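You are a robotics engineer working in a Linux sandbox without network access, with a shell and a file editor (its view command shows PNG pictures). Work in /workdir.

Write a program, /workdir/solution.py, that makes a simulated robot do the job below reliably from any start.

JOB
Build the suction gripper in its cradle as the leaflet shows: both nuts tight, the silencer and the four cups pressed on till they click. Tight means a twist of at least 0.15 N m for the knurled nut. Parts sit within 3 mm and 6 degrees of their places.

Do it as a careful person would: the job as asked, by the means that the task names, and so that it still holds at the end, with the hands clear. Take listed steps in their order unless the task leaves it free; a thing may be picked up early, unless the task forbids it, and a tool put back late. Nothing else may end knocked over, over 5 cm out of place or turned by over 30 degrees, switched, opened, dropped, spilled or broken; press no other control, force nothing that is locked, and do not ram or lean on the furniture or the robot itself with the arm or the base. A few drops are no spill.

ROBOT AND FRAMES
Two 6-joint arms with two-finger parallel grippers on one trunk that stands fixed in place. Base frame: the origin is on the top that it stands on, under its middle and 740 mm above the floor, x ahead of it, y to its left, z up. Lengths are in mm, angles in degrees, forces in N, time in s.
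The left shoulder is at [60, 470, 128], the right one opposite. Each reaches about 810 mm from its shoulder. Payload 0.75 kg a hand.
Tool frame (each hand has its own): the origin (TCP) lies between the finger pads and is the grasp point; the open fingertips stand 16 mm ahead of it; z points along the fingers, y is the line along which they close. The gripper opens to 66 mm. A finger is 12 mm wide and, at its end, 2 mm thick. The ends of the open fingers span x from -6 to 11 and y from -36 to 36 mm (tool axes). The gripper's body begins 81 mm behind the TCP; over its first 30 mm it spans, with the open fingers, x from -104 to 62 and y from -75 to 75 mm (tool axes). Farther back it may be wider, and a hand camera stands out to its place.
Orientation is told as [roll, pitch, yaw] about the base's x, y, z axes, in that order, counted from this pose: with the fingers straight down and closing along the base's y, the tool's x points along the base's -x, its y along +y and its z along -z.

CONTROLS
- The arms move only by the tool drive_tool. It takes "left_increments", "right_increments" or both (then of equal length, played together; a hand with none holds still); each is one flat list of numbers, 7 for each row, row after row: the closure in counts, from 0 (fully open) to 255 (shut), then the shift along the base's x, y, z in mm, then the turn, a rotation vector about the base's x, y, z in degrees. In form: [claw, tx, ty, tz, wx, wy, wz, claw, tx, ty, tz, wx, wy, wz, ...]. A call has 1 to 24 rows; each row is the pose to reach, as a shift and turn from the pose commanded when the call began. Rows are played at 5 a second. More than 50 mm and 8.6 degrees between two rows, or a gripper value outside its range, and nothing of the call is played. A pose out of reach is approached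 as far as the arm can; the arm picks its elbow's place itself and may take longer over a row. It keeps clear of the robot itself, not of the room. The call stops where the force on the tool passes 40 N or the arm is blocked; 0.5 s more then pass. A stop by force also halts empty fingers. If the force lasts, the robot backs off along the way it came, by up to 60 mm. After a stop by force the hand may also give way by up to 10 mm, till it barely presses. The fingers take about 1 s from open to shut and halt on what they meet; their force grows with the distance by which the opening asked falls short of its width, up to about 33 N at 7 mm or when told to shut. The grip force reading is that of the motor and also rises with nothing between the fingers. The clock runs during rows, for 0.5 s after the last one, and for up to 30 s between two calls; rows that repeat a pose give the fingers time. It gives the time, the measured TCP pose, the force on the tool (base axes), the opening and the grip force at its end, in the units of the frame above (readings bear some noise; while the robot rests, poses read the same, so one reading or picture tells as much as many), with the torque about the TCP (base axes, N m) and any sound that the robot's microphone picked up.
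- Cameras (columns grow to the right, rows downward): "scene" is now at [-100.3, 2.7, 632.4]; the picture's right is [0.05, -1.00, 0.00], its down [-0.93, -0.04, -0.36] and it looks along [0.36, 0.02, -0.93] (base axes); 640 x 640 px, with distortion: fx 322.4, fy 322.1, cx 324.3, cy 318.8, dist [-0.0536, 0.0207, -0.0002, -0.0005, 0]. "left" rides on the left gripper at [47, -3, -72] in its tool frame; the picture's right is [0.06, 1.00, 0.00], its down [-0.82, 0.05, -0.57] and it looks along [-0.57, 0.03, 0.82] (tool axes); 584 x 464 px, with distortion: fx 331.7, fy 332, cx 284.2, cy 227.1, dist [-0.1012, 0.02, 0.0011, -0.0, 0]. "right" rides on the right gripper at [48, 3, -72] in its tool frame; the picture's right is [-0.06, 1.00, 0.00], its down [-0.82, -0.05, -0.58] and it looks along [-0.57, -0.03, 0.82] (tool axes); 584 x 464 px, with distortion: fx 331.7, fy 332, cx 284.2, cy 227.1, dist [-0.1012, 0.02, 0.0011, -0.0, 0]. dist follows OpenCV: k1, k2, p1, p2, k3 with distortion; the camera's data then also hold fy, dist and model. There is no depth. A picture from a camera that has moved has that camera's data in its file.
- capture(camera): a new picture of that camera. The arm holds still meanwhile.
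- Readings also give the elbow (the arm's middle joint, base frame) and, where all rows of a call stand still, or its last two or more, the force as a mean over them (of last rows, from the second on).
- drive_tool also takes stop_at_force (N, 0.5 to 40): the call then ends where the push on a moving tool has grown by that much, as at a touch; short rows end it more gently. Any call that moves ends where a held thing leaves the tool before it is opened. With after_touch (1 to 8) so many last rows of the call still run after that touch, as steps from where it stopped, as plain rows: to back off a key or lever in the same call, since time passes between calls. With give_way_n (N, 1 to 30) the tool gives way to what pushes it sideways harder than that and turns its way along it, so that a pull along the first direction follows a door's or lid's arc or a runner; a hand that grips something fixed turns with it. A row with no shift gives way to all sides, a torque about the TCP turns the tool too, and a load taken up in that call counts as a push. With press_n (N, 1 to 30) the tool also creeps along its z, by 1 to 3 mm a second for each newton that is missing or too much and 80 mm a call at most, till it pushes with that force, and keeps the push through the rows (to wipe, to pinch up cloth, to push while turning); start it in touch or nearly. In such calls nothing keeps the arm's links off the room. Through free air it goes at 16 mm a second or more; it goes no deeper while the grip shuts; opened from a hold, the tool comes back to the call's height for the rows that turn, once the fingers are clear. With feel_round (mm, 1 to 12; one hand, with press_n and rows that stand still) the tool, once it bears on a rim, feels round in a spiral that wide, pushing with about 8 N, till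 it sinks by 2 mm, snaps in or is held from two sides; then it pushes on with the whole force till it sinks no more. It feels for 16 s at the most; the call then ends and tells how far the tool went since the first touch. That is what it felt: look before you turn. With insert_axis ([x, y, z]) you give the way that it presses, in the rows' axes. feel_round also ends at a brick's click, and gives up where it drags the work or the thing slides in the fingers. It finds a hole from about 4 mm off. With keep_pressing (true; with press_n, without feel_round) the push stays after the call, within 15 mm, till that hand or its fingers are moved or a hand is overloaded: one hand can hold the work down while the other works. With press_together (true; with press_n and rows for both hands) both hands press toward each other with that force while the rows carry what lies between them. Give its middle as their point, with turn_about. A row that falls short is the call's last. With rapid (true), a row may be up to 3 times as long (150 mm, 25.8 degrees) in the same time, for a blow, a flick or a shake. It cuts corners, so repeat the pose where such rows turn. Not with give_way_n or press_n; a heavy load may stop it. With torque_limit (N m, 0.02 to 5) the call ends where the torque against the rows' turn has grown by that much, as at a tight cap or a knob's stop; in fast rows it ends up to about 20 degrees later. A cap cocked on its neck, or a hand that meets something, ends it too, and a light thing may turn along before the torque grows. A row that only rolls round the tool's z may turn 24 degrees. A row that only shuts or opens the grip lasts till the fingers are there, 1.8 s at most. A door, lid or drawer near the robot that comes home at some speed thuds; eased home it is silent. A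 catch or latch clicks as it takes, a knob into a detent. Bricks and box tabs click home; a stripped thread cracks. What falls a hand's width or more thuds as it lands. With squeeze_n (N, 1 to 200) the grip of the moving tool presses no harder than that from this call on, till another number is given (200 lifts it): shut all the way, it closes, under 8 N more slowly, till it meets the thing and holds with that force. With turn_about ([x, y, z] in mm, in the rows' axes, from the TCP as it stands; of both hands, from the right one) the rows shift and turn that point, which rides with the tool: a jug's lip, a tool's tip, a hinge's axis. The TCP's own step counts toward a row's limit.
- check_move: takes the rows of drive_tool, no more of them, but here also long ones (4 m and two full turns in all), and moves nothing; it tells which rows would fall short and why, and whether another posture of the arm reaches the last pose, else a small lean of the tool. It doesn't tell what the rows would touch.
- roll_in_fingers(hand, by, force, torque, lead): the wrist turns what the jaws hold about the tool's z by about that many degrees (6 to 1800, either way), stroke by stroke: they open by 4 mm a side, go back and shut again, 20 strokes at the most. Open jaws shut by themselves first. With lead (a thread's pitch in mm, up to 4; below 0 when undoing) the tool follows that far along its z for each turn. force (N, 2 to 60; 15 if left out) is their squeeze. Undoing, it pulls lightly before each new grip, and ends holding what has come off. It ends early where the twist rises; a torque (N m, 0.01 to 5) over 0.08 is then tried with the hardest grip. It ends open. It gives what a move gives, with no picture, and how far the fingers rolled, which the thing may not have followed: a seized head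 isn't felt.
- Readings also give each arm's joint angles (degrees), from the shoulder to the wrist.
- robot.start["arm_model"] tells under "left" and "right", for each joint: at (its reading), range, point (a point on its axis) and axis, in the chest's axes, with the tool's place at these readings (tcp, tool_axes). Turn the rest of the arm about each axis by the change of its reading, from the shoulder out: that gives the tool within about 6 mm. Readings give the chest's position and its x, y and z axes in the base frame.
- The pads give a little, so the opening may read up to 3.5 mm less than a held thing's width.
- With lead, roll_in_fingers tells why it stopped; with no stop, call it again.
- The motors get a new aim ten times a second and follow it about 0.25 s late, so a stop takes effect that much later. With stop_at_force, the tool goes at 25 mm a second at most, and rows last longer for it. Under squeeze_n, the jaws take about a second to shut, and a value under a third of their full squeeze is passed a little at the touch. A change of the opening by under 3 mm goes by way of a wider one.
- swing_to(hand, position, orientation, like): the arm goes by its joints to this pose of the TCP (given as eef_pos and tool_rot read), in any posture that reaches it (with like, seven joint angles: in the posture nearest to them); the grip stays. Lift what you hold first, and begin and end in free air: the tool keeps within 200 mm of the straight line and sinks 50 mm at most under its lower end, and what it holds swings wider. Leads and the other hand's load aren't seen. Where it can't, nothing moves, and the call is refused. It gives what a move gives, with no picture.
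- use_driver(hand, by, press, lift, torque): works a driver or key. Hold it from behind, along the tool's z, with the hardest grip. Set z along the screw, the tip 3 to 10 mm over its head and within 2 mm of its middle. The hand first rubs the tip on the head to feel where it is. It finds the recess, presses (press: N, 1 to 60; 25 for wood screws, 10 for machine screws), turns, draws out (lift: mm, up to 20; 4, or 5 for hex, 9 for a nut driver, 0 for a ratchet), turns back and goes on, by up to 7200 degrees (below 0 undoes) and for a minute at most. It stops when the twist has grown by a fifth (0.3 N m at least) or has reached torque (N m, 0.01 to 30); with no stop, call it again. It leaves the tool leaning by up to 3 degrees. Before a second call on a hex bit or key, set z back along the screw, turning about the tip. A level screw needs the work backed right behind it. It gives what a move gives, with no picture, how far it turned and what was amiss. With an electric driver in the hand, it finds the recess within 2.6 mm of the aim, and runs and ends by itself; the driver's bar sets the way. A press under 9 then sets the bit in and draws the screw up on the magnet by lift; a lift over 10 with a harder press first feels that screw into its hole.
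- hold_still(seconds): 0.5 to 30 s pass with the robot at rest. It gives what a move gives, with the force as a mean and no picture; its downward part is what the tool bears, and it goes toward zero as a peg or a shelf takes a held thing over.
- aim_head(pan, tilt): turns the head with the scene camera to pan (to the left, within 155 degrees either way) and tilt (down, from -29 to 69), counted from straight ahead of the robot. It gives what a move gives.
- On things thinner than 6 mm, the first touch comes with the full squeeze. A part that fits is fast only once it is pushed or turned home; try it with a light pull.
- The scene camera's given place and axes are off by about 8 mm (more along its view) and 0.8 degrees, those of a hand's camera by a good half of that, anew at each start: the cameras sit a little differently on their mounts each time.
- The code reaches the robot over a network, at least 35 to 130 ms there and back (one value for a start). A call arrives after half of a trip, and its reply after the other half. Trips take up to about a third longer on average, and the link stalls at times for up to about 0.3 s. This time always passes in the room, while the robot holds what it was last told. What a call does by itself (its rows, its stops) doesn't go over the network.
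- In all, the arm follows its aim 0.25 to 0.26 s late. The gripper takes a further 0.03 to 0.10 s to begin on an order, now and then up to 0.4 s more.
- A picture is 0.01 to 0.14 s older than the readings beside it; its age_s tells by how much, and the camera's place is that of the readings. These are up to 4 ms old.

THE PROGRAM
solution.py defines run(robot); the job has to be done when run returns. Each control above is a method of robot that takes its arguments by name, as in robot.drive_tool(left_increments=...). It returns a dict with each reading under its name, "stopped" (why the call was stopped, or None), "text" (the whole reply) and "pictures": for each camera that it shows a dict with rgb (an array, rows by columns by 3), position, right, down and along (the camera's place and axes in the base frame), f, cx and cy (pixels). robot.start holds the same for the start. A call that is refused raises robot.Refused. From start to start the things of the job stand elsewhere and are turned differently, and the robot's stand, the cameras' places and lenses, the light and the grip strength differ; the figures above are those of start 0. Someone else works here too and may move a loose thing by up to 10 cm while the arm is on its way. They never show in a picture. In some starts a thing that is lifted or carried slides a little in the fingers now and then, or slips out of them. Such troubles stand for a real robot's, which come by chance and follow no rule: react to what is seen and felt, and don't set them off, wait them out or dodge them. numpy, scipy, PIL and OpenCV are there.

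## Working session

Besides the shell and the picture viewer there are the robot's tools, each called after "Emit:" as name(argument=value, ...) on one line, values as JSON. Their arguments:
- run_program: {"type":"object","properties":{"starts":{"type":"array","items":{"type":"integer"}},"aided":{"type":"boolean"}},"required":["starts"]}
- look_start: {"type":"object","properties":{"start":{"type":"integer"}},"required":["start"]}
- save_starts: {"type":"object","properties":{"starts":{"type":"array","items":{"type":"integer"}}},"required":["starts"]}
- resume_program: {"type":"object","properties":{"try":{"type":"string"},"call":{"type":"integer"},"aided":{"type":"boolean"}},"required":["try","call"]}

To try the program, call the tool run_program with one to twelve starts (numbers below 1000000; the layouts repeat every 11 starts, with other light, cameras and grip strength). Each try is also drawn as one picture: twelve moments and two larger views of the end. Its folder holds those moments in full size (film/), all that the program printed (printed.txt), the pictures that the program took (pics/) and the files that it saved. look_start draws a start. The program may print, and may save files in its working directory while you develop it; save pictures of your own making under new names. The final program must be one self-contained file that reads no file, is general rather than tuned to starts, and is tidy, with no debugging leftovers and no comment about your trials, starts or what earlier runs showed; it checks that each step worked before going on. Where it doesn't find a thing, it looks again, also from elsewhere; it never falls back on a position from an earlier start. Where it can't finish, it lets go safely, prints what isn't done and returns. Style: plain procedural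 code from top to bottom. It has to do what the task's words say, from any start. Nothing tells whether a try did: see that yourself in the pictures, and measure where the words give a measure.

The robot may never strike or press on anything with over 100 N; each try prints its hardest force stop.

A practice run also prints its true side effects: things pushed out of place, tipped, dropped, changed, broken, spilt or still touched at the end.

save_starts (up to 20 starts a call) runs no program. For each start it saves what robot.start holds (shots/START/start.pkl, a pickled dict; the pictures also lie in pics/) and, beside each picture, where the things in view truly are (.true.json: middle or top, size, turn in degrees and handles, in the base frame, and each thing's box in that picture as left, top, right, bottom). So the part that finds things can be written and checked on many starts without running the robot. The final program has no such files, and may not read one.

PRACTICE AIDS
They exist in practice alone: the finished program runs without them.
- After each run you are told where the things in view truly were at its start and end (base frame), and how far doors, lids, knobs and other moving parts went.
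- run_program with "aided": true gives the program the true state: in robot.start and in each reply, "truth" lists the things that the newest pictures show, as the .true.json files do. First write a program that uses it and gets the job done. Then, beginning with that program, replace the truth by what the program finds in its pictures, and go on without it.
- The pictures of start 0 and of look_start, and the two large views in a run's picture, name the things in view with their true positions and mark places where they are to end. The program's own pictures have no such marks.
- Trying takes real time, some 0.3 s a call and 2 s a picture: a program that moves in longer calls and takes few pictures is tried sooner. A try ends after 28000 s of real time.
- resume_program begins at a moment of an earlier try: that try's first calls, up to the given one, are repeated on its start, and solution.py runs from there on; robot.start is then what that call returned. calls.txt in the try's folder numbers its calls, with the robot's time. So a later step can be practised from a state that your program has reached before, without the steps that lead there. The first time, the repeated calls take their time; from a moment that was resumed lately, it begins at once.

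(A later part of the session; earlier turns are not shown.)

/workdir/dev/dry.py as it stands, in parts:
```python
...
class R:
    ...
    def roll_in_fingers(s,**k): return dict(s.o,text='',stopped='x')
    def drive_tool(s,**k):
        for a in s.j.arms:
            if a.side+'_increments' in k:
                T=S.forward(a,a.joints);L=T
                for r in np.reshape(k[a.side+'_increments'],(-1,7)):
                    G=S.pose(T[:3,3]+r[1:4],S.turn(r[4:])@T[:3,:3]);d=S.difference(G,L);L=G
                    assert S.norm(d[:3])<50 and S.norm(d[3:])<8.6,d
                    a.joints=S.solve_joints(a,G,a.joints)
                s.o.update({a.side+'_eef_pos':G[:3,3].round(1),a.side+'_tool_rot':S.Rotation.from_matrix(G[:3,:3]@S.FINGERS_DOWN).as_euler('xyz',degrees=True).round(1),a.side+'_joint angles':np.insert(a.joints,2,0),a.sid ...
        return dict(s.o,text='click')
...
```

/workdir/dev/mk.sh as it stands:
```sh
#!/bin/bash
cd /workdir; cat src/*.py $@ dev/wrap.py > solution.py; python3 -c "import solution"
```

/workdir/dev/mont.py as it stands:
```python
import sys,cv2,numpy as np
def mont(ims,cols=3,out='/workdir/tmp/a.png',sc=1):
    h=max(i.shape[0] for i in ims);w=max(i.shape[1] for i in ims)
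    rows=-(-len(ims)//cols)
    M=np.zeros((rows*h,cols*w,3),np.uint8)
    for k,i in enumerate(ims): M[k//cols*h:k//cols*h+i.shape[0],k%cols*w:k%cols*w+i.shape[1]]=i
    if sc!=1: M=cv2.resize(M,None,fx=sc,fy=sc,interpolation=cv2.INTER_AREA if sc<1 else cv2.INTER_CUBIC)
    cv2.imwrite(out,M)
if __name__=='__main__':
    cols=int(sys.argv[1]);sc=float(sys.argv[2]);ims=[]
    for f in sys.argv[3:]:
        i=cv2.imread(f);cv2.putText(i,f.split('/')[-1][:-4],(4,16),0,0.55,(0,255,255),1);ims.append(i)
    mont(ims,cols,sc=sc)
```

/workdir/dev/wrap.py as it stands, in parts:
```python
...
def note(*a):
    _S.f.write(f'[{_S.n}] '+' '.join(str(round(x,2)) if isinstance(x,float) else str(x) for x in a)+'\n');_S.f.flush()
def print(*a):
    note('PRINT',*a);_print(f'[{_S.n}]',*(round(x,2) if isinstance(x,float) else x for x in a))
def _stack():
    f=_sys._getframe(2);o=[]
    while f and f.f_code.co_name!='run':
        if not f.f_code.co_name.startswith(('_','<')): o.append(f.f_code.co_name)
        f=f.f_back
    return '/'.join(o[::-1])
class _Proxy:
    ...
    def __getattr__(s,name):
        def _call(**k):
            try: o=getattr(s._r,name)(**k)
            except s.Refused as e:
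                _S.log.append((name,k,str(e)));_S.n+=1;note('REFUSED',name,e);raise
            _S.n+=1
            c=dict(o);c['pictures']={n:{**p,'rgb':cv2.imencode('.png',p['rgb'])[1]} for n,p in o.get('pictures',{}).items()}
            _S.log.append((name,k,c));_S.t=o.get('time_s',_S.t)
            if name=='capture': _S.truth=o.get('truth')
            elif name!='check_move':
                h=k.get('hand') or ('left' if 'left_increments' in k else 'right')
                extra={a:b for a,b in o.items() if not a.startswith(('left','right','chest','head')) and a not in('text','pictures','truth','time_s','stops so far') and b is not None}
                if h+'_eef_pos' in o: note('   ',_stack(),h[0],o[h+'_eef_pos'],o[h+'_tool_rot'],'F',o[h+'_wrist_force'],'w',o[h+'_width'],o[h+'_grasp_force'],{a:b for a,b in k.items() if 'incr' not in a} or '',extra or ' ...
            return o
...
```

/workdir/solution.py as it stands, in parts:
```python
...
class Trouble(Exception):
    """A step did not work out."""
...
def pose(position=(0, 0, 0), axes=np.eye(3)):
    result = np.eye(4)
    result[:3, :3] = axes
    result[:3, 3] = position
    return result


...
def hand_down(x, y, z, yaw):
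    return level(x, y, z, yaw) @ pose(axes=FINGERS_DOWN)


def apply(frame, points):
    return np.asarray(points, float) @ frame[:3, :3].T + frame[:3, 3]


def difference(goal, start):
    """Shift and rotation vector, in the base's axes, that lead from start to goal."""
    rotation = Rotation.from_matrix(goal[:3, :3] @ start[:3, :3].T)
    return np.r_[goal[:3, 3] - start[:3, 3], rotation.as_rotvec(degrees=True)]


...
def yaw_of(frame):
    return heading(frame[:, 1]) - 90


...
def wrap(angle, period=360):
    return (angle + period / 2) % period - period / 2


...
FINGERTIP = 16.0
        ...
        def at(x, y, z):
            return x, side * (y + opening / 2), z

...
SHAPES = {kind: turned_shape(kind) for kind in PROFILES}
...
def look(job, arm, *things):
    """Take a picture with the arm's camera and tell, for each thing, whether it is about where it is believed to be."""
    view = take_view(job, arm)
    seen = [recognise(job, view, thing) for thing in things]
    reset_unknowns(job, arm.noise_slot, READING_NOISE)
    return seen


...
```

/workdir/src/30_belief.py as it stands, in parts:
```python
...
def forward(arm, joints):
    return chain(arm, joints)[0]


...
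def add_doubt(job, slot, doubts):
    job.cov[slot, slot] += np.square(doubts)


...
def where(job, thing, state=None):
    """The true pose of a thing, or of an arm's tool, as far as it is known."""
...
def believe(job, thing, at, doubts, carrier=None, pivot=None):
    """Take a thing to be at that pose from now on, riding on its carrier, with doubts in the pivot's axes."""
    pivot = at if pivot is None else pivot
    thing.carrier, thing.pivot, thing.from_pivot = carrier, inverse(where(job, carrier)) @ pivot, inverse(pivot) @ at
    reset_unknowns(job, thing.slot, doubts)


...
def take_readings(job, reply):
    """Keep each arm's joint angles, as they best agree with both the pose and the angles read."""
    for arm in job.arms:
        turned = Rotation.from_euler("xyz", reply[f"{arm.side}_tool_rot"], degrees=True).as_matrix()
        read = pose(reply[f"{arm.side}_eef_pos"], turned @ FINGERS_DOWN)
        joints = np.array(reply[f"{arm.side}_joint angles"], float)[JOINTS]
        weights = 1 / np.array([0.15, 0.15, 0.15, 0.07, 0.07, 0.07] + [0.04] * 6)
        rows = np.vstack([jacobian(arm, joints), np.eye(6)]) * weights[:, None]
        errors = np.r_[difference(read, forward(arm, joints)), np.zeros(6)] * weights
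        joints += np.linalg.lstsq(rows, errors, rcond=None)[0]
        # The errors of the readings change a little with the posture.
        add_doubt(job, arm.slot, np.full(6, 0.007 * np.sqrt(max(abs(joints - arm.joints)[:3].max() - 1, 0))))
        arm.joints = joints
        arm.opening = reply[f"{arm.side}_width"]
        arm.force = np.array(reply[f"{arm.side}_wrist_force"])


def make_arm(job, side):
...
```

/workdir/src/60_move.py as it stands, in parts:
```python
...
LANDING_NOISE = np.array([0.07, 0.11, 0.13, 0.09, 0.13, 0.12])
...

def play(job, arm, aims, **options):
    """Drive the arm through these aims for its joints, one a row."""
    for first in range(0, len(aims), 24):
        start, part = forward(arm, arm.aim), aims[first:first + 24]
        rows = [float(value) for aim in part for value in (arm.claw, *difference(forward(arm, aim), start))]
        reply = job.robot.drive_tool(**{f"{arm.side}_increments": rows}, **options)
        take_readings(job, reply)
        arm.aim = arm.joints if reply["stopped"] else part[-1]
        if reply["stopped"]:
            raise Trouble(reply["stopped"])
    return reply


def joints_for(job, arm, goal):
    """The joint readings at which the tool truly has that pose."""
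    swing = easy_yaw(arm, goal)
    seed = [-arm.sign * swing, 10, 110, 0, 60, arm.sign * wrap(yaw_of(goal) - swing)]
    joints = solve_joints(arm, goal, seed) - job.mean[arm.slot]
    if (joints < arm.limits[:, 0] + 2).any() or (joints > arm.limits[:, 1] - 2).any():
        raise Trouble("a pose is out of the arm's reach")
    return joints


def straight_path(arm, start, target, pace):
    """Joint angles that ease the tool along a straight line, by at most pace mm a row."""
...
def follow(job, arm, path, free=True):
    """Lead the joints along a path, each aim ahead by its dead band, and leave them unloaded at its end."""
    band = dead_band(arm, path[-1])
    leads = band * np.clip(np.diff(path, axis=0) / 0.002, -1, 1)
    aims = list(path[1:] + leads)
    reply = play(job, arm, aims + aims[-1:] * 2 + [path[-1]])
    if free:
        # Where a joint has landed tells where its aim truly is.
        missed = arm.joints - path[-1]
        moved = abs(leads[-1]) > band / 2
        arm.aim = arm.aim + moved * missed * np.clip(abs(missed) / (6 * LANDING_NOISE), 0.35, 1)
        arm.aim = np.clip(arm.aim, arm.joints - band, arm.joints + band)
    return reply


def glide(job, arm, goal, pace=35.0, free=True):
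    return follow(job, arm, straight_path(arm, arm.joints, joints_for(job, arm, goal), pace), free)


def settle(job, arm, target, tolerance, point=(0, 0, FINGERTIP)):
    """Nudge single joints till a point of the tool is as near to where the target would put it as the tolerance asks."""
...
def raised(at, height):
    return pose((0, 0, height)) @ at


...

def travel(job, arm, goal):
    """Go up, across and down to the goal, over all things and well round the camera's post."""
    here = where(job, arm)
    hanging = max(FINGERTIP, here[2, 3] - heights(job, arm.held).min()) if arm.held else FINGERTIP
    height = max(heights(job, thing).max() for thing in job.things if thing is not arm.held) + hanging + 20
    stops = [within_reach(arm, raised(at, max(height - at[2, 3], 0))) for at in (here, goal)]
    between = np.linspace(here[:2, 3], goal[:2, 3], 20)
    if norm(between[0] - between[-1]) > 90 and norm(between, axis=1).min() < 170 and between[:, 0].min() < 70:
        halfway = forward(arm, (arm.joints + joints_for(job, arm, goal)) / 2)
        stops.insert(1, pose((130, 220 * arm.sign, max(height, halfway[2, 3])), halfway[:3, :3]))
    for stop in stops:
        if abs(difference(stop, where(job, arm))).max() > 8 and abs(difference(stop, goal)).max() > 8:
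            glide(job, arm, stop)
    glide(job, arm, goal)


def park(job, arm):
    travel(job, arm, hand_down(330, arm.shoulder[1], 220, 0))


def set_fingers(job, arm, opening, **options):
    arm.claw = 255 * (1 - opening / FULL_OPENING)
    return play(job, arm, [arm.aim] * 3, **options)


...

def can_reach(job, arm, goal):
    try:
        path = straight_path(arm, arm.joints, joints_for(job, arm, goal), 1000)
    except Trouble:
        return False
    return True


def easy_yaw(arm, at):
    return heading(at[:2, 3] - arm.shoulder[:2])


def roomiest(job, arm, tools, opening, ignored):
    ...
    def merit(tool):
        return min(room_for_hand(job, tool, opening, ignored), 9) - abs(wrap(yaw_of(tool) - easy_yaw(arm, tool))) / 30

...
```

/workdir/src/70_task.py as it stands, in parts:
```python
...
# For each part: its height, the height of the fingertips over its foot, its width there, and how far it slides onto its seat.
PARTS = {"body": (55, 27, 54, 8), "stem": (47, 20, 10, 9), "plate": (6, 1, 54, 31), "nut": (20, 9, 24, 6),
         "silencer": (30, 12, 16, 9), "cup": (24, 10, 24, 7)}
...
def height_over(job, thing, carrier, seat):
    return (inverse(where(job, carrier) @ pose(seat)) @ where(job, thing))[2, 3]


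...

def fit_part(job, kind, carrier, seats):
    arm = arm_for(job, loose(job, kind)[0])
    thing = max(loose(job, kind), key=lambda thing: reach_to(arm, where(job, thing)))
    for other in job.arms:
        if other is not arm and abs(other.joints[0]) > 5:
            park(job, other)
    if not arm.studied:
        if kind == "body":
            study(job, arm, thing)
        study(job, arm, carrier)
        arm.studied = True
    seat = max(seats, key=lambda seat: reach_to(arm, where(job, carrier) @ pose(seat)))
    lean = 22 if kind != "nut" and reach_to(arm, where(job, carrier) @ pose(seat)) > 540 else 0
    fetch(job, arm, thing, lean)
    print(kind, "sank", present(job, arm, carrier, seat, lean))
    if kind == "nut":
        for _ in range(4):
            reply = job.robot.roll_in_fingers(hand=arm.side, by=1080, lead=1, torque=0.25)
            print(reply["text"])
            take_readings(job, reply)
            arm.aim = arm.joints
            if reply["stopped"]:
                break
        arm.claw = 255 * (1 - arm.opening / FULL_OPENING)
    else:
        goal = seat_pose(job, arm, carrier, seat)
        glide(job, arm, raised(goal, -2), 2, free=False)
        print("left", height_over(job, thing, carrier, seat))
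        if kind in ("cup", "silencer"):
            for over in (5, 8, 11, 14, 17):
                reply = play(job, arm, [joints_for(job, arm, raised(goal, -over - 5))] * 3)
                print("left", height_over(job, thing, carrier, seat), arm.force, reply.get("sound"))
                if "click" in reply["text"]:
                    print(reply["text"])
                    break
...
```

View /workdir/tmp/a.png

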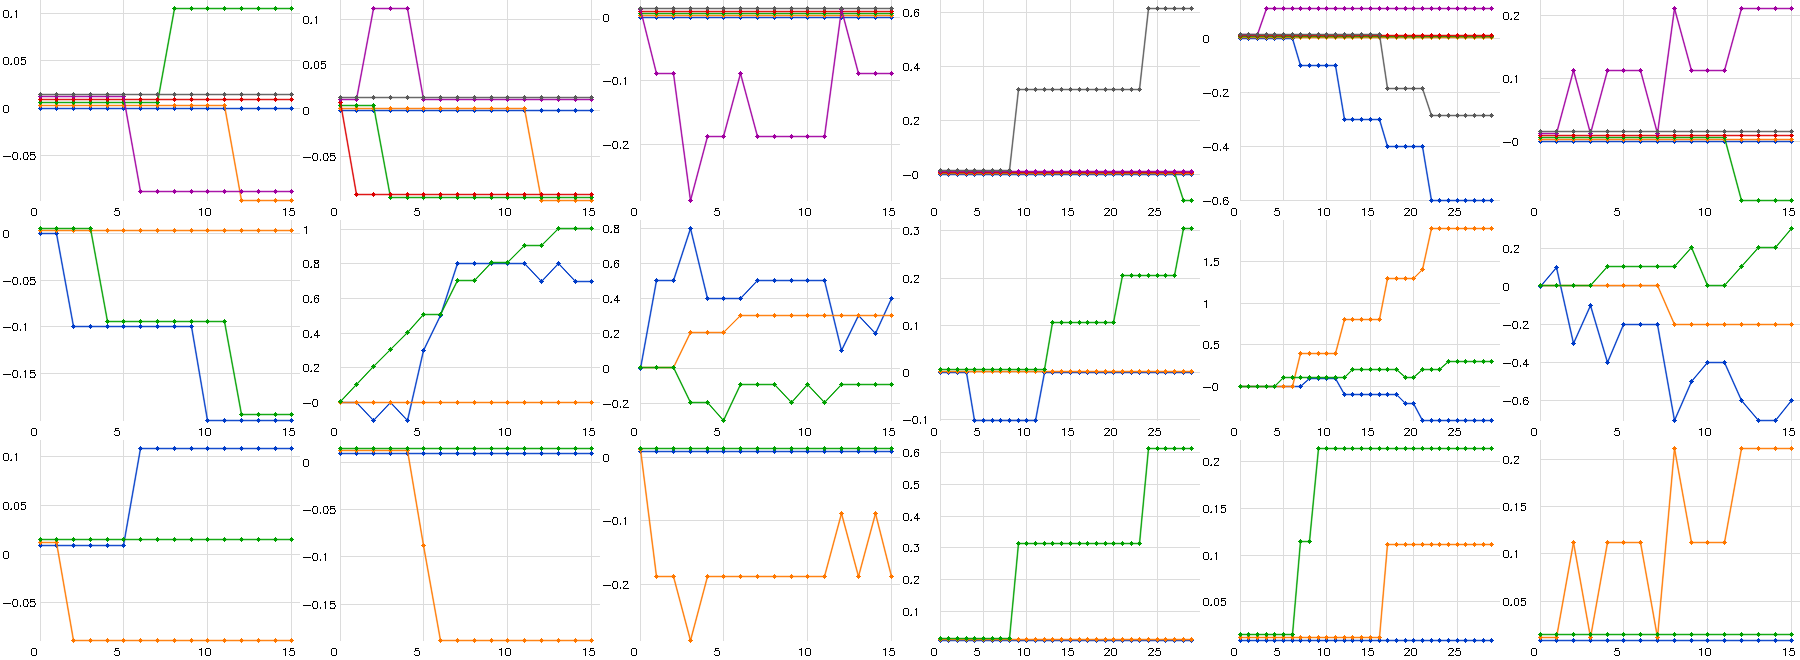

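```bash
cd /workdir; python3 - <<'E'
p='src/60_move.py';s=open(p).read()
a=s.index('def play');b=s.index('def joints_for')
s=s[:a]+'''def rows_for(arm, aims):
    start = forward(arm, arm.aim)
    return {f"{arm.side}_increments": [float(value) for aim in aims for value in (arm.claw, *difference(forward(arm, aim), start))]}


def play(job, arm, aims, **options):
    """Drive the arm through these aims for its joints, one a row."""
    for first in range(0, len(aims), 24):
        reply = job.robot.drive_tool(**rows_for(arm, aims[first:first + 24]), **options)
        take_readings(job, reply)
        arm.aim = aims[first:first + 24][-1]
        if reply["stopped"] or "out of reach" in reply["text"]:
            arm.aim = arm.joints
            if "torque_limit" in options:
                break
            raise Trouble(reply["stopped"] or "a pose is out of the arm's reach")
    return reply


'''+s[b:]
s=s.replace('''        arm.aim = arm.aim + moved * missed * np.clip(abs(missed) / (6 * LANDING_NOISE), 0.35, 1)
''','''        stuck = abs(arm.joints - path[0]) < 0.04
        arm.aim = arm.aim + moved * missed * np.clip(abs(missed) / (6 * LANDING_NOISE) + 0.7 * stuck, 0.35, 1)
''')
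s=s.replace('''def travel(job, arm, goal):
    """Go up, across''','''def route(job, arm, goal):
    """The stops on a way up, across''')
a=s.index('        halfway = forward');b=s.index('def park')
s=s[:a]+'''        stops.insert(1, pose((130, 220 * arm.sign, height), min(here, goal, key=lambda at: at[0, 3])[:3, :3]))
    return [stop for stop in stops if min(abs(difference(stop, end)).max() for end in (here, goal)) > 8] + [goal]


def travel(job, arm, goal):
    for stop in route(job, arm, goal):
        glide(job, arm, stop)


'''+s[b:]
a=s.index('def can_reach');b=s.index('def easy_yaw')
s=s[:a]+'''def can_reach(job, arm, goal):
    try:
        stops = [arm.joints] + [joints_for(job, arm, stop) for stop in route(job, arm, goal)]
        legs = [straight_path(arm, start, end, 100) for start, end in zip(stops, stops[1:])]
        aims = [piece[-1] for leg in legs for piece in np.array_split(leg, min(len(leg), 5))]
        return "fall short" not in job.robot.check_move(**rows_for(arm, aims))["text"]
    except (Trouble, job.robot.Refused):
        return False


'''+s[b:]
s=s.replace('ignored), 9) - abs(wrap(yaw_of(tool) - easy_yaw(arm, tool))) / 30','ignored), 7) - abs(wrap(yaw_of(tool) - easy_yaw(arm, tool))) / 40')
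open(p,'w').write(s)
p='src/30_belief.py';s=open(p).read()
s=s.replace('''_wrist_force"])
''','''_wrist_force"])
        arm.twist = reply[f"{arm.side}_ft_torque"][2]
''')
open(p,'w').write(s)
p='src/70_task.py';s=open(p).read()
s=s.replace('"nut": (20, 9, 24, 6)','"nut": (20, 6, 24, 9)')
a=s.index('        for _ in range(4):\n            reply = job.robot.roll');b=s.index('    else:\n        goal = seat_pose')
s=s[:a]+'        screw_down(job, arm, carrier, seat)\n'+s[b:]
s=s.replace('''def fit_part(''','''def roll_to(job, arm, yaw, pace=23.0, **options):
    """Turn the hand about its own axis to that yaw, or as near as its joint allows."""
    target = arm.aim.copy()
    target[5] = np.clip(arm.sign * yaw + arm.joints[0], *(arm.limits[5] + [8, -8]))
    aims = list(np.linspace(arm.aim, target, int(2 + abs(target - arm.aim)[5] / pace))[1:])
    return play(job, arm, aims, rapid=pace > 8, **options)


def screw_down(job, arm, carrier, seat):
    thing = arm.held
    roll_to(job, arm, 140)
    print("left", height_over(job, thing, carrier, seat))
    for stroke in range(16):
        roll_to(job, arm, -140)
        print("twist", arm.twist, height_over(job, thing, carrier, seat))
        tight = abs(arm.twist) > 0.17
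        play(job, arm, [arm.joints] * 2)
        set_fingers(job, arm, 32)
        if stroke == 0:
            believe(job, thing, where(job, carrier) @ raised(pose(seat), 5.5), [0.3, 0.3, 1, 1, 1, 0], carrier)
        add_doubt(job, thing.slot, [0, 0, 1, 0, 0, 0])
        look(job, arm, thing)
        roll_to(job, arm, 140)
        grip = hand_down(*apply(where(job, carrier), seat), yaw_of(where(job, arm)))
        settle(job, arm, joints_for(job, arm, raised(grip, FINGERTIP + 8)), [0.7, 0.7, 1.5, 1, 1, 3])
        if tight:
            break
        set_fingers(job, arm, 0, squeeze_n=12)
    set_fingers(job, arm, 0, squeeze_n=200)
    print(roll_to(job, arm, yaw_of(where(job, arm)) - 20, 1.0, torque_limit=0.25)["stopped"], arm.twist)


def fit_part(''')
open(p,'w').write(s)
p='dev/wrap.py';s=open(p).read()
s=s.replace("'w',o[h+'_width']","'T',o[h+'_ft_torque'][2],'w',o[h+'_width']")
s=s.replace("            elif name!='check_move':","            elif name=='check_move': note('   ',_stack(),o['text'][:150])\n            else:")
s=s.replace("o.append(f.f_code.co_name)","o+=[f.f_code.co_name]*(f.f_code.co_name not in('build','fit_part','play','follow',*o))")
open(p,'w').write(s)
p='dev/dry.py';s=open(p).read()
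s=s.replace("    def drive_tool","    def check_move(s,**k): return dict(text='')\n    def drive_tool").replace("<8.6,d","<(25.8 if k.get('rapid') else 8.6),d")
open(p,'w').write(s)
E
dev/mk.sh; python3 dev/dry.py "[0]" | tail -1; ls runs/011_start0/ck*
cat > dev/res.sh <<'E'
#!/bin/bash
# usage: res.sh checkpoint 'python statements'
cd /workdir; python3 - "$@" > tmp/res.py <<'P'
import sys,base64,zlib
print(f'''
def run(robot):
    import base64,zlib
    job=_pk.loads(zlib.decompress(base64.b64decode({base64.b64encode(zlib.compress(open(sys.argv[1],'rb').read()))!r})))
    job.robot=robot;take_readings(job,robot.start)
    for t in job.things: t.shape=SHAPES[t.kind]
    {sys.argv[2]}
''')
P
dev/mk.sh tmp/res.py
E
chmod +x dev/res.sh; dev/res.sh runs/011_start0/ck_*_nut.pkl 'job.steps[3][2].pop(); del job.steps[5][2][1:3]; build(job)'; ls -l solution.py
```

```text
calls 596 robot s 0.0 real s 13
runs/011_start0/ck_0004_body.pkl
runs/011_start0/ck_0044_stem.pkl
runs/011_start0/ck_0082_stem.pkl
runs/011_start0/ck_0110_stem.pkl
runs/011_start0/ck_0136_stem.pkl
runs/011_start0/ck_0163_plate.pkl
runs/011_start0/ck_0200_nut.pkl
-rw-r--r-- 1 agent agent 189615 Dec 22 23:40 solution.py
```

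Emit:
resume_program(try="011_start0", call=200, aided=true)

```text
start 0: the program crashed; ended at 420 s after 39 calls; force stops 0; side effects: none; picture: runs/013_start0/film.png
truly, at the start (base frame, mm): gripper body middle [256.0, -176.0, 27.0], turned 102.0 degrees; retaining plate middle [143.0, -211.0, 19.0], turned 94.0 degrees; cup stem middle [266.0, 143.0, 30.0], turned 116.0 degrees; cup stem middle [246.0, 184.0, 30.0], turned 116.0 degrees; cup stem middle [227.0, 224.0, 30.0], turned 116.0 degrees; cup stem middle [208.0, 265.0, 30.0], turned 116.0 degrees; suction cup middle [143.0, 191.0, 20.0], turned 93.0 degrees; suction cup middle [141.0, 239.0, 20.0], turned 93.0 degrees; suction cup middle [138.0, 287.0, 20.0], turned 93.0 degrees; suction cup middle [135.0, 334.0, 20.0], turned 93.0 degrees; knurled nut middle [-15.0, 96.0, 10.0], turned 123.0 degrees; knurled nut middle [22.0, 206.0, 10.0], turned 111.0 degrees; exhaust silencer middle [7.0, 263.0, 15.0], turned 98.0 degrees; cup holder middle [139.0, 263.0, 7.0], turned 93.0 degrees; stem holder middle [237.0, 204.0, 8.0], turned 116.0 degrees; plate rest middle [143.0, -211.0, 8.0], turned -176.0 degrees
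truly, at the end (base frame, mm): gripper body middle [115.0, 0.0, 39.0], turned 90.0 degrees; retaining plate middle [116.0, 1.0, 55.0], turned 90.0 degrees; cup stem middle [133.0, -67.0, 66.0], turned 78.0 degrees; cup stem middle [98.0, -67.0, 66.0], turned 82.0 degrees; cup stem middle [133.0, 69.0, 66.0], turned 95.0 degrees; cup stem middle [98.0, 69.0, 66.0], turned 82.0 degrees; suction cup middle [143.0, 191.0, 20.0], turned 93.0 degrees; suction cup middle [141.0, 239.0, 20.0], turned 93.0 degrees; suction cup middle [138.0, 287.0, 20.0], turned 93.0 degrees; suction cup middle [135.0, 334.0, 20.0], turned 93.0 degrees; knurled nut middle [115.0, -30.0, 74.0], turned 87.0 degrees; knurled nut middle [22.0, 206.0, 10.0], turned 111.0 degrees; exhaust silencer middle [7.0, 263.0, 15.0], turned 98.0 degrees; plate rest middle [143.0, -212.0, 8.0], turned -176.0 degrees; leaflet middle [-191.0, 15.0, 133.0], turned 84.0 degrees; stem holder middle [236.0, 205.0, 8.0], turned 116.0 degrees
[38] nut sank 2.68
calls 39 robot s 420.0 real s 103
Traceback (most recent call last):
  File "solution.py", line 1213, in run
    try: _run(_Proxy(robot))
         ~~~~^^^^^^^^^^^^^^^
  File "solution.py", line 1139, in run
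    job.steps[3][2].pop(); del job.steps[5][2][1:3]; build(job)
                                                     ~~~~~^^^^^
  File "solution.py", line 1113, in build
    fit_part(job, kind, next(thing for thing in job.things if thing.kind == carrier), seats)
    ~~~~~~~~^^^^^^^^^^^^^^^^^^^^^^^^^^^^^^^^^^^^^^^^^^^^^^^^^^^^^^^^^^^^^^^^^^^^^^^^^^^^^^^^
  File "solution.py", line 1209, in fit_part
    note('STEP',kind);return _fit_part(job,kind,*a)
                             ~~~~~~~~~^^^^^^^^^^^^^
  File "solution.py", line 1094, in fit_part
    screw_down(job, arm, carrier, seat)
    ~~~~~~~~~~^^^^^^^^^^^^^^^^^^^^^^^^^
  File "solution.py", line 1056, in screw_down
    roll_to(job, arm, 140)
    ~~~~~~~^^^^^^^^^^^^^^^
  File "solution.py", line 1051, in roll_to
    return play(job, arm, aims, rapid=pace > 8, **options)
  File "solution.py", line 791, in play
    raise Trouble(reply["stopped"] or "a pose is out of the arm's reach")
<run_path>.Trouble: stopped in row 7 (left hand): the held thing left the tool; the commanded pose is now the measured one
```

```bash
cd /workdir; grep -a "^\[" runs/013*/notes.txt | grep -v "settle \|SEE arm" | sed 's/moved.*ERR/ERR/' | cut -c1-170 | head -120
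```

```text
[0] STEP nut
[1]     park/travel/glide r [110.0, 3.9, 129.1] [1.8, -0.9, 90.3] F [0.7, -3.7, -3.0] T -0.01 w 64.4 0.0  
[2]     park/travel/glide r [326.3, -458.6, 226.3] [2.6, -1.5, 0.5] F [-5.5, 0.2, -5.1] T -0.02 w 64.4 0.0  
[3]     park/travel/glide r [327.1, -459.7, 226.8] [2.6, -1.6, 0.3] F [-3.7, 0.9, -5.1] T 0.02 w 64.4 0.0  
[4]     fetch/roomiest/can_reach left hand would fall short: row 4, 5, 6, 7, 8, 9, 10, 11, 12, 13, 14, 15 (row 4: joint 6 at its end (1 is at the shoulder); short by 12.0
[5]     fetch/roomiest/can_reach left hand would fall short: row 9, 10, 11, 12, 13, 14, 15 (row 9: the arm would meet the robot's body; short by 17.0 mm and 0.0 degrees; 
[6]     fetch/roomiest/can_reach every row is in reach
[7]     fetch/travel/glide l [127.1, 226.5, 127.3] [0.0, 1.2, -54.6] F [-1.1, 1.6, -2.1] T 0.01 w 66.0 0.0  
[8]     fetch/travel/glide l [-14.4, 99.9, 121.4] [1.0, 1.8, -55.5] F [0.7, 4.7, -3.8] T 0.0 w 66.0 0.0  
[9]     fetch/travel/glide l [-14.1, 98.9, 109.4] [0.6, 1.5, -55.0] F [-0.5, -1.0, 0.2] T 0.01 w 66.0 0.1  
[10] SEE nut ok 0.85 at [-12.93  96.63  -0.01] yaw -0.0 tilt 0.0 ERR [ 2.07  0.63 -0.01] t0 0.1s
[11]     fetch/roomiest/can_reach left hand would fall short: row 5, 6, 7, 8, 9, 10, 11, 12, 13 (row 5: the arm would meet the robot's body; short by 0.0 mm and 33.0 degr
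[12]     fetch/roomiest/can_reach every row is in reach
[13]     fetch/glide l [-12.7, 102.5, 44.4] [0.5, 1.4, -55.0] F [2.2, 5.0, -1.4] T 0.05 w 38.0 0.1  
[14] SEE nut ok 0.81 at [-13.26  95.95  -0.02] yaw 0.0 tilt 0.0 ERR [ 1.74 -0.05 -0.02] t0 0.1s
[15]     fetch/glide l [-12.2, 100.4, 19.6] [0.6, 1.6, -54.8] F [-0.6, -5.6, 0.1] T -0.05 w 38.0 0.1  
[15] SETTLE 0 [-0.2   0.12  0.58 -0.06  0.03  0.03]
[16] SEE nut ok 0.72 at [-13.27  95.96  -0.02] yaw 0.0 tilt 0.0 ERR [ 1.73 -0.04 -0.02] t0 0.1s
[17]     fetch/set_fingers l [-12.0, 100.4, 19.6] [0.6, 1.6, -54.9] F [0.1, -3.0, 0.3] T -0.04 w 22.8 32.5  
[18]     fetch/glide l [-12.1, 100.5, 32.4] [0.5, 1.6, -54.9] F [-1.4, -6.4, -0.3] T -0.02 w 22.8 33.0  
[19]     fetch/glide l [-11.9, 100.8, 89.5] [0.7, 1.8, -55.2] F [1.4, 5.1, -2.0] T 0.03 w 22.8 32.9  
[20] SEE nut ok 0.75 at [-12.55  96.76  69.75] yaw -56.4 tilt 0.6 ERR [ 1.47 -0.34 -0.25] t0 0.3s
[21]     present/roomiest/can_reach every row is in reach
[22]     present/travel/glide l [-12.6, 98.6, 128.9] [0.7, 1.8, -55.3] F [-2.1, -5.4, 0.0] T -0.02 w 22.8 32.7  
[23]     present/travel/glide l [126.4, 223.3, 135.3] [-0.7, 1.7, -55.0] F [-2.3, 3.1, -2.1] T -0.01 w 22.8 32.7  
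[24]     present/travel/glide l [118.6, -25.8, 120.6] [-1.2, 2.2, -82.7] F [-0.9, 6.3, -3.2] T 0.01 w 22.8 33.1  
[25]     present/travel/glide l [117.3, -25.6, 105.8] [-0.8, 1.4, -82.8] F [1.5, -10.2, 1.4] T 0.01 w 22.8 33.4  
[26] SEE nut ok 0.73 at [117.56 -29.68  86.68] yaw -83.8 tilt 0.4 ERR [1.54 0.26 0.68] t0 0.1s
[26] SEE body MISS 0.00 at [117.26   0.35  11.77] yaw -270.0 tilt 0.3 ERR [2.11 0.4  0.27] t0 0.0s
[27]     present l [116.1, -25.5, 94.7] [-0.5, -0.2, -82.4] F [0.0, -11.6, 1.1] T -0.02 w 22.8 33.0  
[28]     present l [116.1, -25.1, 91.5] [-0.9, 0.4, -82.9] F [0.6, 0.0, -0.1] T 0.03 w 22.8 32.8  
[36] SETTLE 8 [ 0.32  0.32 -0.26  0.64 -0.01  0.14]
[37] SEE nut ok 0.67 at [116.76 -30.32  70.63] yaw -83.9 tilt 1.2 ERR [ 1.69 -0.12  0.63] t2 0.1s
[38]     present l [116.4, -25.3, 83.3] [-0.8, 0.5, -82.9] F [-0.8, -0.2, 0.3] T -0.01 w 22.8 33.5  
[38] PRINT nut sank 2.68
[39]     screw_down/roll_to l [98.4, -27.7, 84.2] [2.1, -0.4, 16.6] F [1.4, -8.7, 1.7] T 0.02 w 0.0 26.0 {'rapid': True} {'stopped': 'stopped in row 7 (left hand): the he
[39] Traceback (most recent call last):
```

```bash
cd /workdir; python3 - <<'E'
import pickle,numpy as np
np.set_printoptions(precision=2,suppress=True)
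s,L=pickle.load(open('/workdir/runs/013_start0/log.pkl','rb'))
for n,k,o in L[-2:]: print(o['left_joint angles'],o['time_s'],o['left_ft_torque'])
print(np.reshape(L[-1][1]['left_increments'],(-1,7)))
E
python3 dev/mont.py 6 1 runs/013_start0/ov/*nut*
```

```text
[83.2, 31.7, 0.0, 71.6, 0.8, 77.2, 0.1] 418.1 [-0.17, -0.02, -0.01]
[85.6, 33.0, 0.0, 69.2, 0.1, 79.9, 102.1] 420.0 [0.27, 0.09, 0.02]
[[255.     0.03   0.01  -0.     0.32  -0.31  20.86]
 [255.     0.05   0.02  -0.     0.64  -0.61  41.72]
 [255.     0.07   0.05  -0.     0.97  -0.92  62.58]
 [255.     0.07   0.08  -0.     1.29  -1.23  83.43]
 [255.     0.07   0.1    0.     1.61  -1.53 104.29]
 [255.     0.05   0.13   0.     1.93  -1.84 125.15]
 [255.     0.03   0.15   0.     2.26  -2.15 146.01]
 [255.     0.01   0.16   0.     2.58  -2.45 166.87]]
```

View /workdir/tmp/a.png

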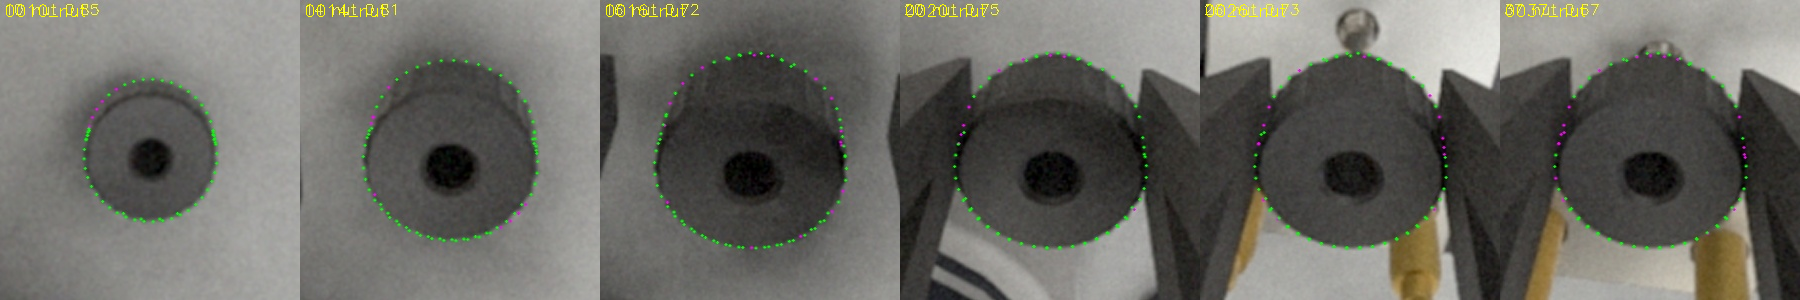

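```bash
cd /workdir; sed -i 's/pace=23.0/pace=8.0/' src/70_task.py; dev/res.sh runs/011_start0/ck_*_nut.pkl 'arm=job.arms[0]
    for rapid,lim in ((True,.02),(True,.05),(False,.02),(False,.05),(False,1)):
        for s in (1,-1):
            try: play(job,arm,[arm.aim+np.eye(6)[5]*s*21*k for k in range(1,6)],rapid=rapid,torque_limit=lim)
            except robot.Refused: pass
    job.steps[3][2].pop(); del job.steps[5][2][1:3]; build(job)'
```

```text
(no output)
```

Emit:
resume_program(try="011_start0", call=200, aided=true)

```text
start 0: the program crashed; ended at 436 s after 45 calls; force stops 0; side effects: none; picture: runs/014_start0/film.png
truly, at the start (base frame, mm): gripper body middle [256.0, -176.0, 27.0], turned 102.0 degrees; retaining plate middle [143.0, -211.0, 19.0], turned 94.0 degrees; cup stem middle [266.0, 143.0, 30.0], turned 116.0 degrees; cup stem middle [246.0, 184.0, 30.0], turned 116.0 degrees; cup stem middle [227.0, 224.0, 30.0], turned 116.0 degrees; cup stem middle [208.0, 265.0, 30.0], turned 116.0 degrees; suction cup middle [143.0, 191.0, 20.0], turned 93.0 degrees; suction cup middle [141.0, 239.0, 20.0], turned 93.0 degrees; suction cup middle [138.0, 287.0, 20.0], turned 93.0 degrees; suction cup middle [135.0, 334.0, 20.0], turned 93.0 degrees; knurled nut middle [-15.0, 96.0, 10.0], turned 123.0 degrees; knurled nut middle [22.0, 206.0, 10.0], turned 111.0 degrees; exhaust silencer middle [7.0, 263.0, 15.0], turned 98.0 degrees; cup holder middle [139.0, 263.0, 7.0], turned 93.0 degrees; stem holder middle [237.0, 204.0, 8.0], turned 116.0 degrees; plate rest middle [143.0, -211.0, 8.0], turned -176.0 degrees
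truly, at the end (base frame, mm): gripper body middle [115.0, 0.0, 39.0], turned 90.0 degrees; retaining plate middle [116.0, 0.0, 55.0], turned 90.0 degrees; cup stem middle [133.0, -68.0, 66.0], turned 77.0 degrees; cup stem middle [98.0, -68.0, 66.0], turned 88.0 degrees; cup stem middle [133.0, 68.0, 66.0], turned 92.0 degrees; cup stem middle [98.0, 68.0, 66.0], turned 80.0 degrees; suction cup middle [143.0, 191.0, 20.0], turned 93.0 degrees; suction cup middle [141.0, 239.0, 20.0], turned 93.0 degrees; suction cup middle [138.0, 287.0, 20.0], turned 93.0 degrees; suction cup middle [135.0, 334.0, 20.0], turned 93.0 degrees; knurled nut middle [115.0, -30.0, 74.0], turned 81.0 degrees; knurled nut middle [22.0, 206.0, 10.0], turned 111.0 degrees; exhaust silencer middle [7.0, 263.0, 15.0], turned 98.0 degrees; plate rest middle [143.0, -212.0, 8.0], turned -176.0 degrees; leaflet middle [-191.0, 15.0, 133.0], turned 84.0 degrees; stem holder middle [236.0, 205.0, 8.0], turned 116.0 degrees
[44] nut sank 2.56
calls 45 robot s 435.9 real s 119
Traceback (most recent call last):
  File "solution.py", line 1218, in run
    try: _run(_Proxy(robot))
         ~~~~^^^^^^^^^^^^^^^
  File "solution.py", line 1144, in run
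    job.steps[3][2].pop(); del job.steps[5][2][1:3]; build(job)
                                                     ~~~~~^^^^^
  File "solution.py", line 1113, in build
    fit_part(job, kind, next(thing for thing in job.things if thing.kind == carrier), seats)
    ~~~~~~~~^^^^^^^^^^^^^^^^^^^^^^^^^^^^^^^^^^^^^^^^^^^^^^^^^^^^^^^^^^^^^^^^^^^^^^^^^^^^^^^^
  File "solution.py", line 1214, in fit_part
    note('STEP',kind);return _fit_part(job,kind,*a)
                             ~~~~~~~~~^^^^^^^^^^^^^
  File "solution.py", line 1094, in fit_part
    screw_down(job, arm, carrier, seat)
    ~~~~~~~~~~^^^^^^^^^^^^^^^^^^^^^^^^^
  File "solution.py", line 1056, in screw_down
    roll_to(job, arm, 140)
    ~~~~~~~^^^^^^^^^^^^^^^
  File "solution.py", line 1051, in roll_to
    return play(job, arm, aims, rapid=pace > 8, **options)
  File "solution.py", line 791, in play
    raise Trouble(reply["stopped"] or "a pose is out of the arm's reach")
<run_path>.Trouble: stopped in row 13 (left hand): the held thing left the tool; the commanded pose is now the measured one
```

```bash
cd /workdir; head -10 runs/014*/notes.txt | cut -c1-230; grep -a "^\[" runs/014*/notes.txt | grep -A40 "nut sank" | grep -v "settle \|SEE arm" | sed 's/moved.*ERR/ERR/' | cut -c1-170 | head -40
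```

```text
[1]      l [324.6, 466.4, 223.9] [2.2, -1.1, 105.5] F [-5.4, 0.3, -4.2] T -0.03 w 19.6 0.1 {'rapid': True, 'torque_limit': 0.02} 
[2]      l [327.7, 465.6, 223.3] [-0.9, 1.1, 1.1] F [7.6, 0.0, 3.4] T -0.04 w 19.6 0.0 {'rapid': True, 'torque_limit': 0.02} 
[3]      l [324.6, 466.3, 223.5] [2.1, -1.0, 105.2] F [-4.9, -0.4, -4.6] T -0.02 w 19.6 0.0 {'rapid': True, 'torque_limit': 0.05} 
[4]      l [327.6, 465.8, 222.7] [-0.8, 1.2, 0.6] F [8.2, -0.8, 3.0] T 0.01 w 19.6 0.1 {'rapid': True, 'torque_limit': 0.05} 
[5]      l [325.1, 466.2, 224.1] [2.2, -1.2, 105.1] F [-4.8, 0.6, -4.4] T -0.01 w 19.6 0.0 {'rapid': False, 'torque_limit': 0.02} 
[6]      l [327.0, 465.8, 223.2] [-0.9, 1.1, 0.9] F [2.8, -0.5, 0.3] T 0.01 w 19.6 0.0 {'rapid': False, 'torque_limit': 0.02} 
[7]      l [324.5, 466.3, 223.6] [2.0, -1.0, 105.5] F [-5.0, 0.1, -3.2] T 0.02 w 19.6 0.1 {'rapid': False, 'torque_limit': 0.05} 
[8]      l [327.5, 465.9, 223.2] [-0.8, 1.2, 0.9] F [6.9, 0.7, 3.3] T 0.0 w 19.6 0.0 {'rapid': False, 'torque_limit': 0.05} 
[9]      l [324.9, 465.6, 223.8] [2.1, -1.1, 105.2] F [-4.6, -0.3, -3.0] T 0.0 w 19.6 0.1 {'rapid': False, 'torque_limit': 1} 
[10]      l [327.4, 466.4, 223.9] [-0.8, 1.3, 1.1] F [7.5, 0.1, 3.8] T 0.0 w 19.6 0.1 {'rapid': False, 'torque_limit': 1} 
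[44] PRINT nut sank 2.56
[45]     screw_down/roll_to l [98.8, -24.2, 83.6] [1.8, -0.3, -1.3] F [-0.1, -8.8, 0.8] T 0.02 w 0.0 25.8 {'rapid': False} {'stopped': 'stopped in row 13 (left hand): the
[45] Traceback (most recent call last):
```

```bash
cd /workdir; python3 - <<'E'
p='src/70_task.py';s=open(p).read()
s=s.replace('pace=8.0','pace=21.0').replace(', rapid=pace > 8','')
a=s.index('    roll_to(job, arm, 140)\n    print("left"');b=s.index('        play(job, arm, [arm.joints] * 2)\n        set_fingers(job, arm, 32)')
s=s[:a]+'''    for stroke in range(14):
        tight = False
        for yaw in (np.arange(yaw_of(where(job, arm)) - 20, -141, -20) if stroke < 2 else [-140]):
            reply = roll_to(job, arm, yaw, torque_limit=0.06)
            note("NUT", [(t["centre"], t["yaw"], t["tilt"]) for t in reply["truth"] if "nut" in t["name"]][:1])
            if reply["stopped"]:
                tight = stroke > 5
                break
'''+s[b:]
open(p,'w').write(s)
p='dev/wrap.py';s=open(p).read()
s=s.replace(""" t{t['tilt']}\"""",""" t{t['tilt']} y{t['yaw']:.0f}\"""")
open(p,'w').write(s)
E
dev/res.sh runs/011_start0/ck_*_nut.pkl 'job.steps[3][2].pop(); del job.steps[5][2][1:3]; build(job)'
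```

```text
(no output)
```

Emit:
resume_program(try="011_start0", call=200, aided=true)

```text
start 0: the program ran to its end; ended at 799 s after 269 calls; force stops 0; side effects: none; picture: runs/015_start0/film.png
truly, at the start (base frame, mm): gripper body middle [256.0, -176.0, 27.0], turned 102.0 degrees; retaining plate middle [143.0, -211.0, 19.0], turned 94.0 degrees; cup stem middle [266.0, 143.0, 30.0], turned 116.0 degrees; cup stem middle [246.0, 184.0, 30.0], turned 116.0 degrees; cup stem middle [227.0, 224.0, 30.0], turned 116.0 degrees; cup stem middle [208.0, 265.0, 30.0], turned 116.0 degrees; suction cup middle [143.0, 191.0, 20.0], turned 93.0 degrees; suction cup middle [141.0, 239.0, 20.0], turned 93.0 degrees; suction cup middle [138.0, 287.0, 20.0], turned 93.0 degrees; suction cup middle [135.0, 334.0, 20.0], turned 93.0 degrees; knurled nut middle [-15.0, 96.0, 10.0], turned 123.0 degrees; knurled nut middle [22.0, 206.0, 10.0], turned 111.0 degrees; exhaust silencer middle [7.0, 263.0, 15.0], turned 98.0 degrees; cup holder middle [139.0, 263.0, 7.0], turned 93.0 degrees; stem holder middle [237.0, 204.0, 8.0], turned 116.0 degrees; plate rest middle [143.0, -211.0, 8.0], turned -176.0 degrees
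truly, at the end (base frame, mm): gripper body middle [115.0, 0.0, 39.0], turned 90.0 degrees; retaining plate middle [115.0, 0.0, 55.0], turned 90.0 degrees; cup stem middle [133.0, -68.0, 66.0], turned 78.0 degrees; cup stem middle [98.0, -68.0, 66.0], turned 81.0 degrees; cup stem middle [133.0, 68.0, 66.0], turned 92.0 degrees; cup stem middle [98.0, 68.0, 66.0], turned 82.0 degrees; suction cup middle [133.0, -68.0, 94.0], turned 54.0 degrees; suction cup middle [98.0, 68.0, 94.0], turned 3.0 degrees; suction cup middle [137.0, 288.0, 20.0], turned 93.0 degrees; suction cup middle [135.0, 336.0, 20.0], turned 93.0 degrees; knurled nut middle [115.0, -30.0, 68.0], turned 81.0 degrees; knurled nut middle [22.0, 206.0, 10.0], turned 111.0 degrees; exhaust silencer middle [115.0, 0.0, 74.0], turned 134.0 degrees; stem holder middle [236.0, 205.0, 8.0], turned 116.0 degrees; cup holder middle [139.0, 264.0, 7.0], turned 93.0 degrees; plate rest middle [143.0, -212.0, 8.0], turned -176.0 degrees
[43] nut sank 2.42
[156] None 0.21
[186] silencer sank 2.06
[187] left 1.38
[188] left 1.12 [ 0.4 -2.  13.2] None
[189] left 1.01 [ 0.4  0.9 15.9] None
[190] left 1.06 [-0.9  2.1 17.5] None
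[191] left 0.66 [-0.3  4.9 20.5] None
[192] left -0.61 [-0.3  3.2 21.2] None
[217] cup sank 2.83
[218] left 0.2
[219] left -1.65 [ 1.4 -3.8  3.8] None
[220] left -1.74 [-0.3 -4.8  7.1] None
[221] left -2.02 [-0.4 -4.5  9.8] None
[222] left -1.96 [ 1.  -4.6 11.9] None
[223] left -2.12 [ 0.1 -2.7 12.8] None
[256] cup sank 4.87
[257] left 0.22
[258] left -0.67 [ 0.4 -2.4 12.7] None
[259] left -0.74 [ 0.5 -1.7 16.1] None
[260] left -0.93 [ 0.5  1.  18.4] None
[261] left -1.29 [ 0.6  1.1 22.3] None
[262] left -1.59 [-1.1  3.  23.9] None
calls 269 robot s 798.8 real s 1018
```

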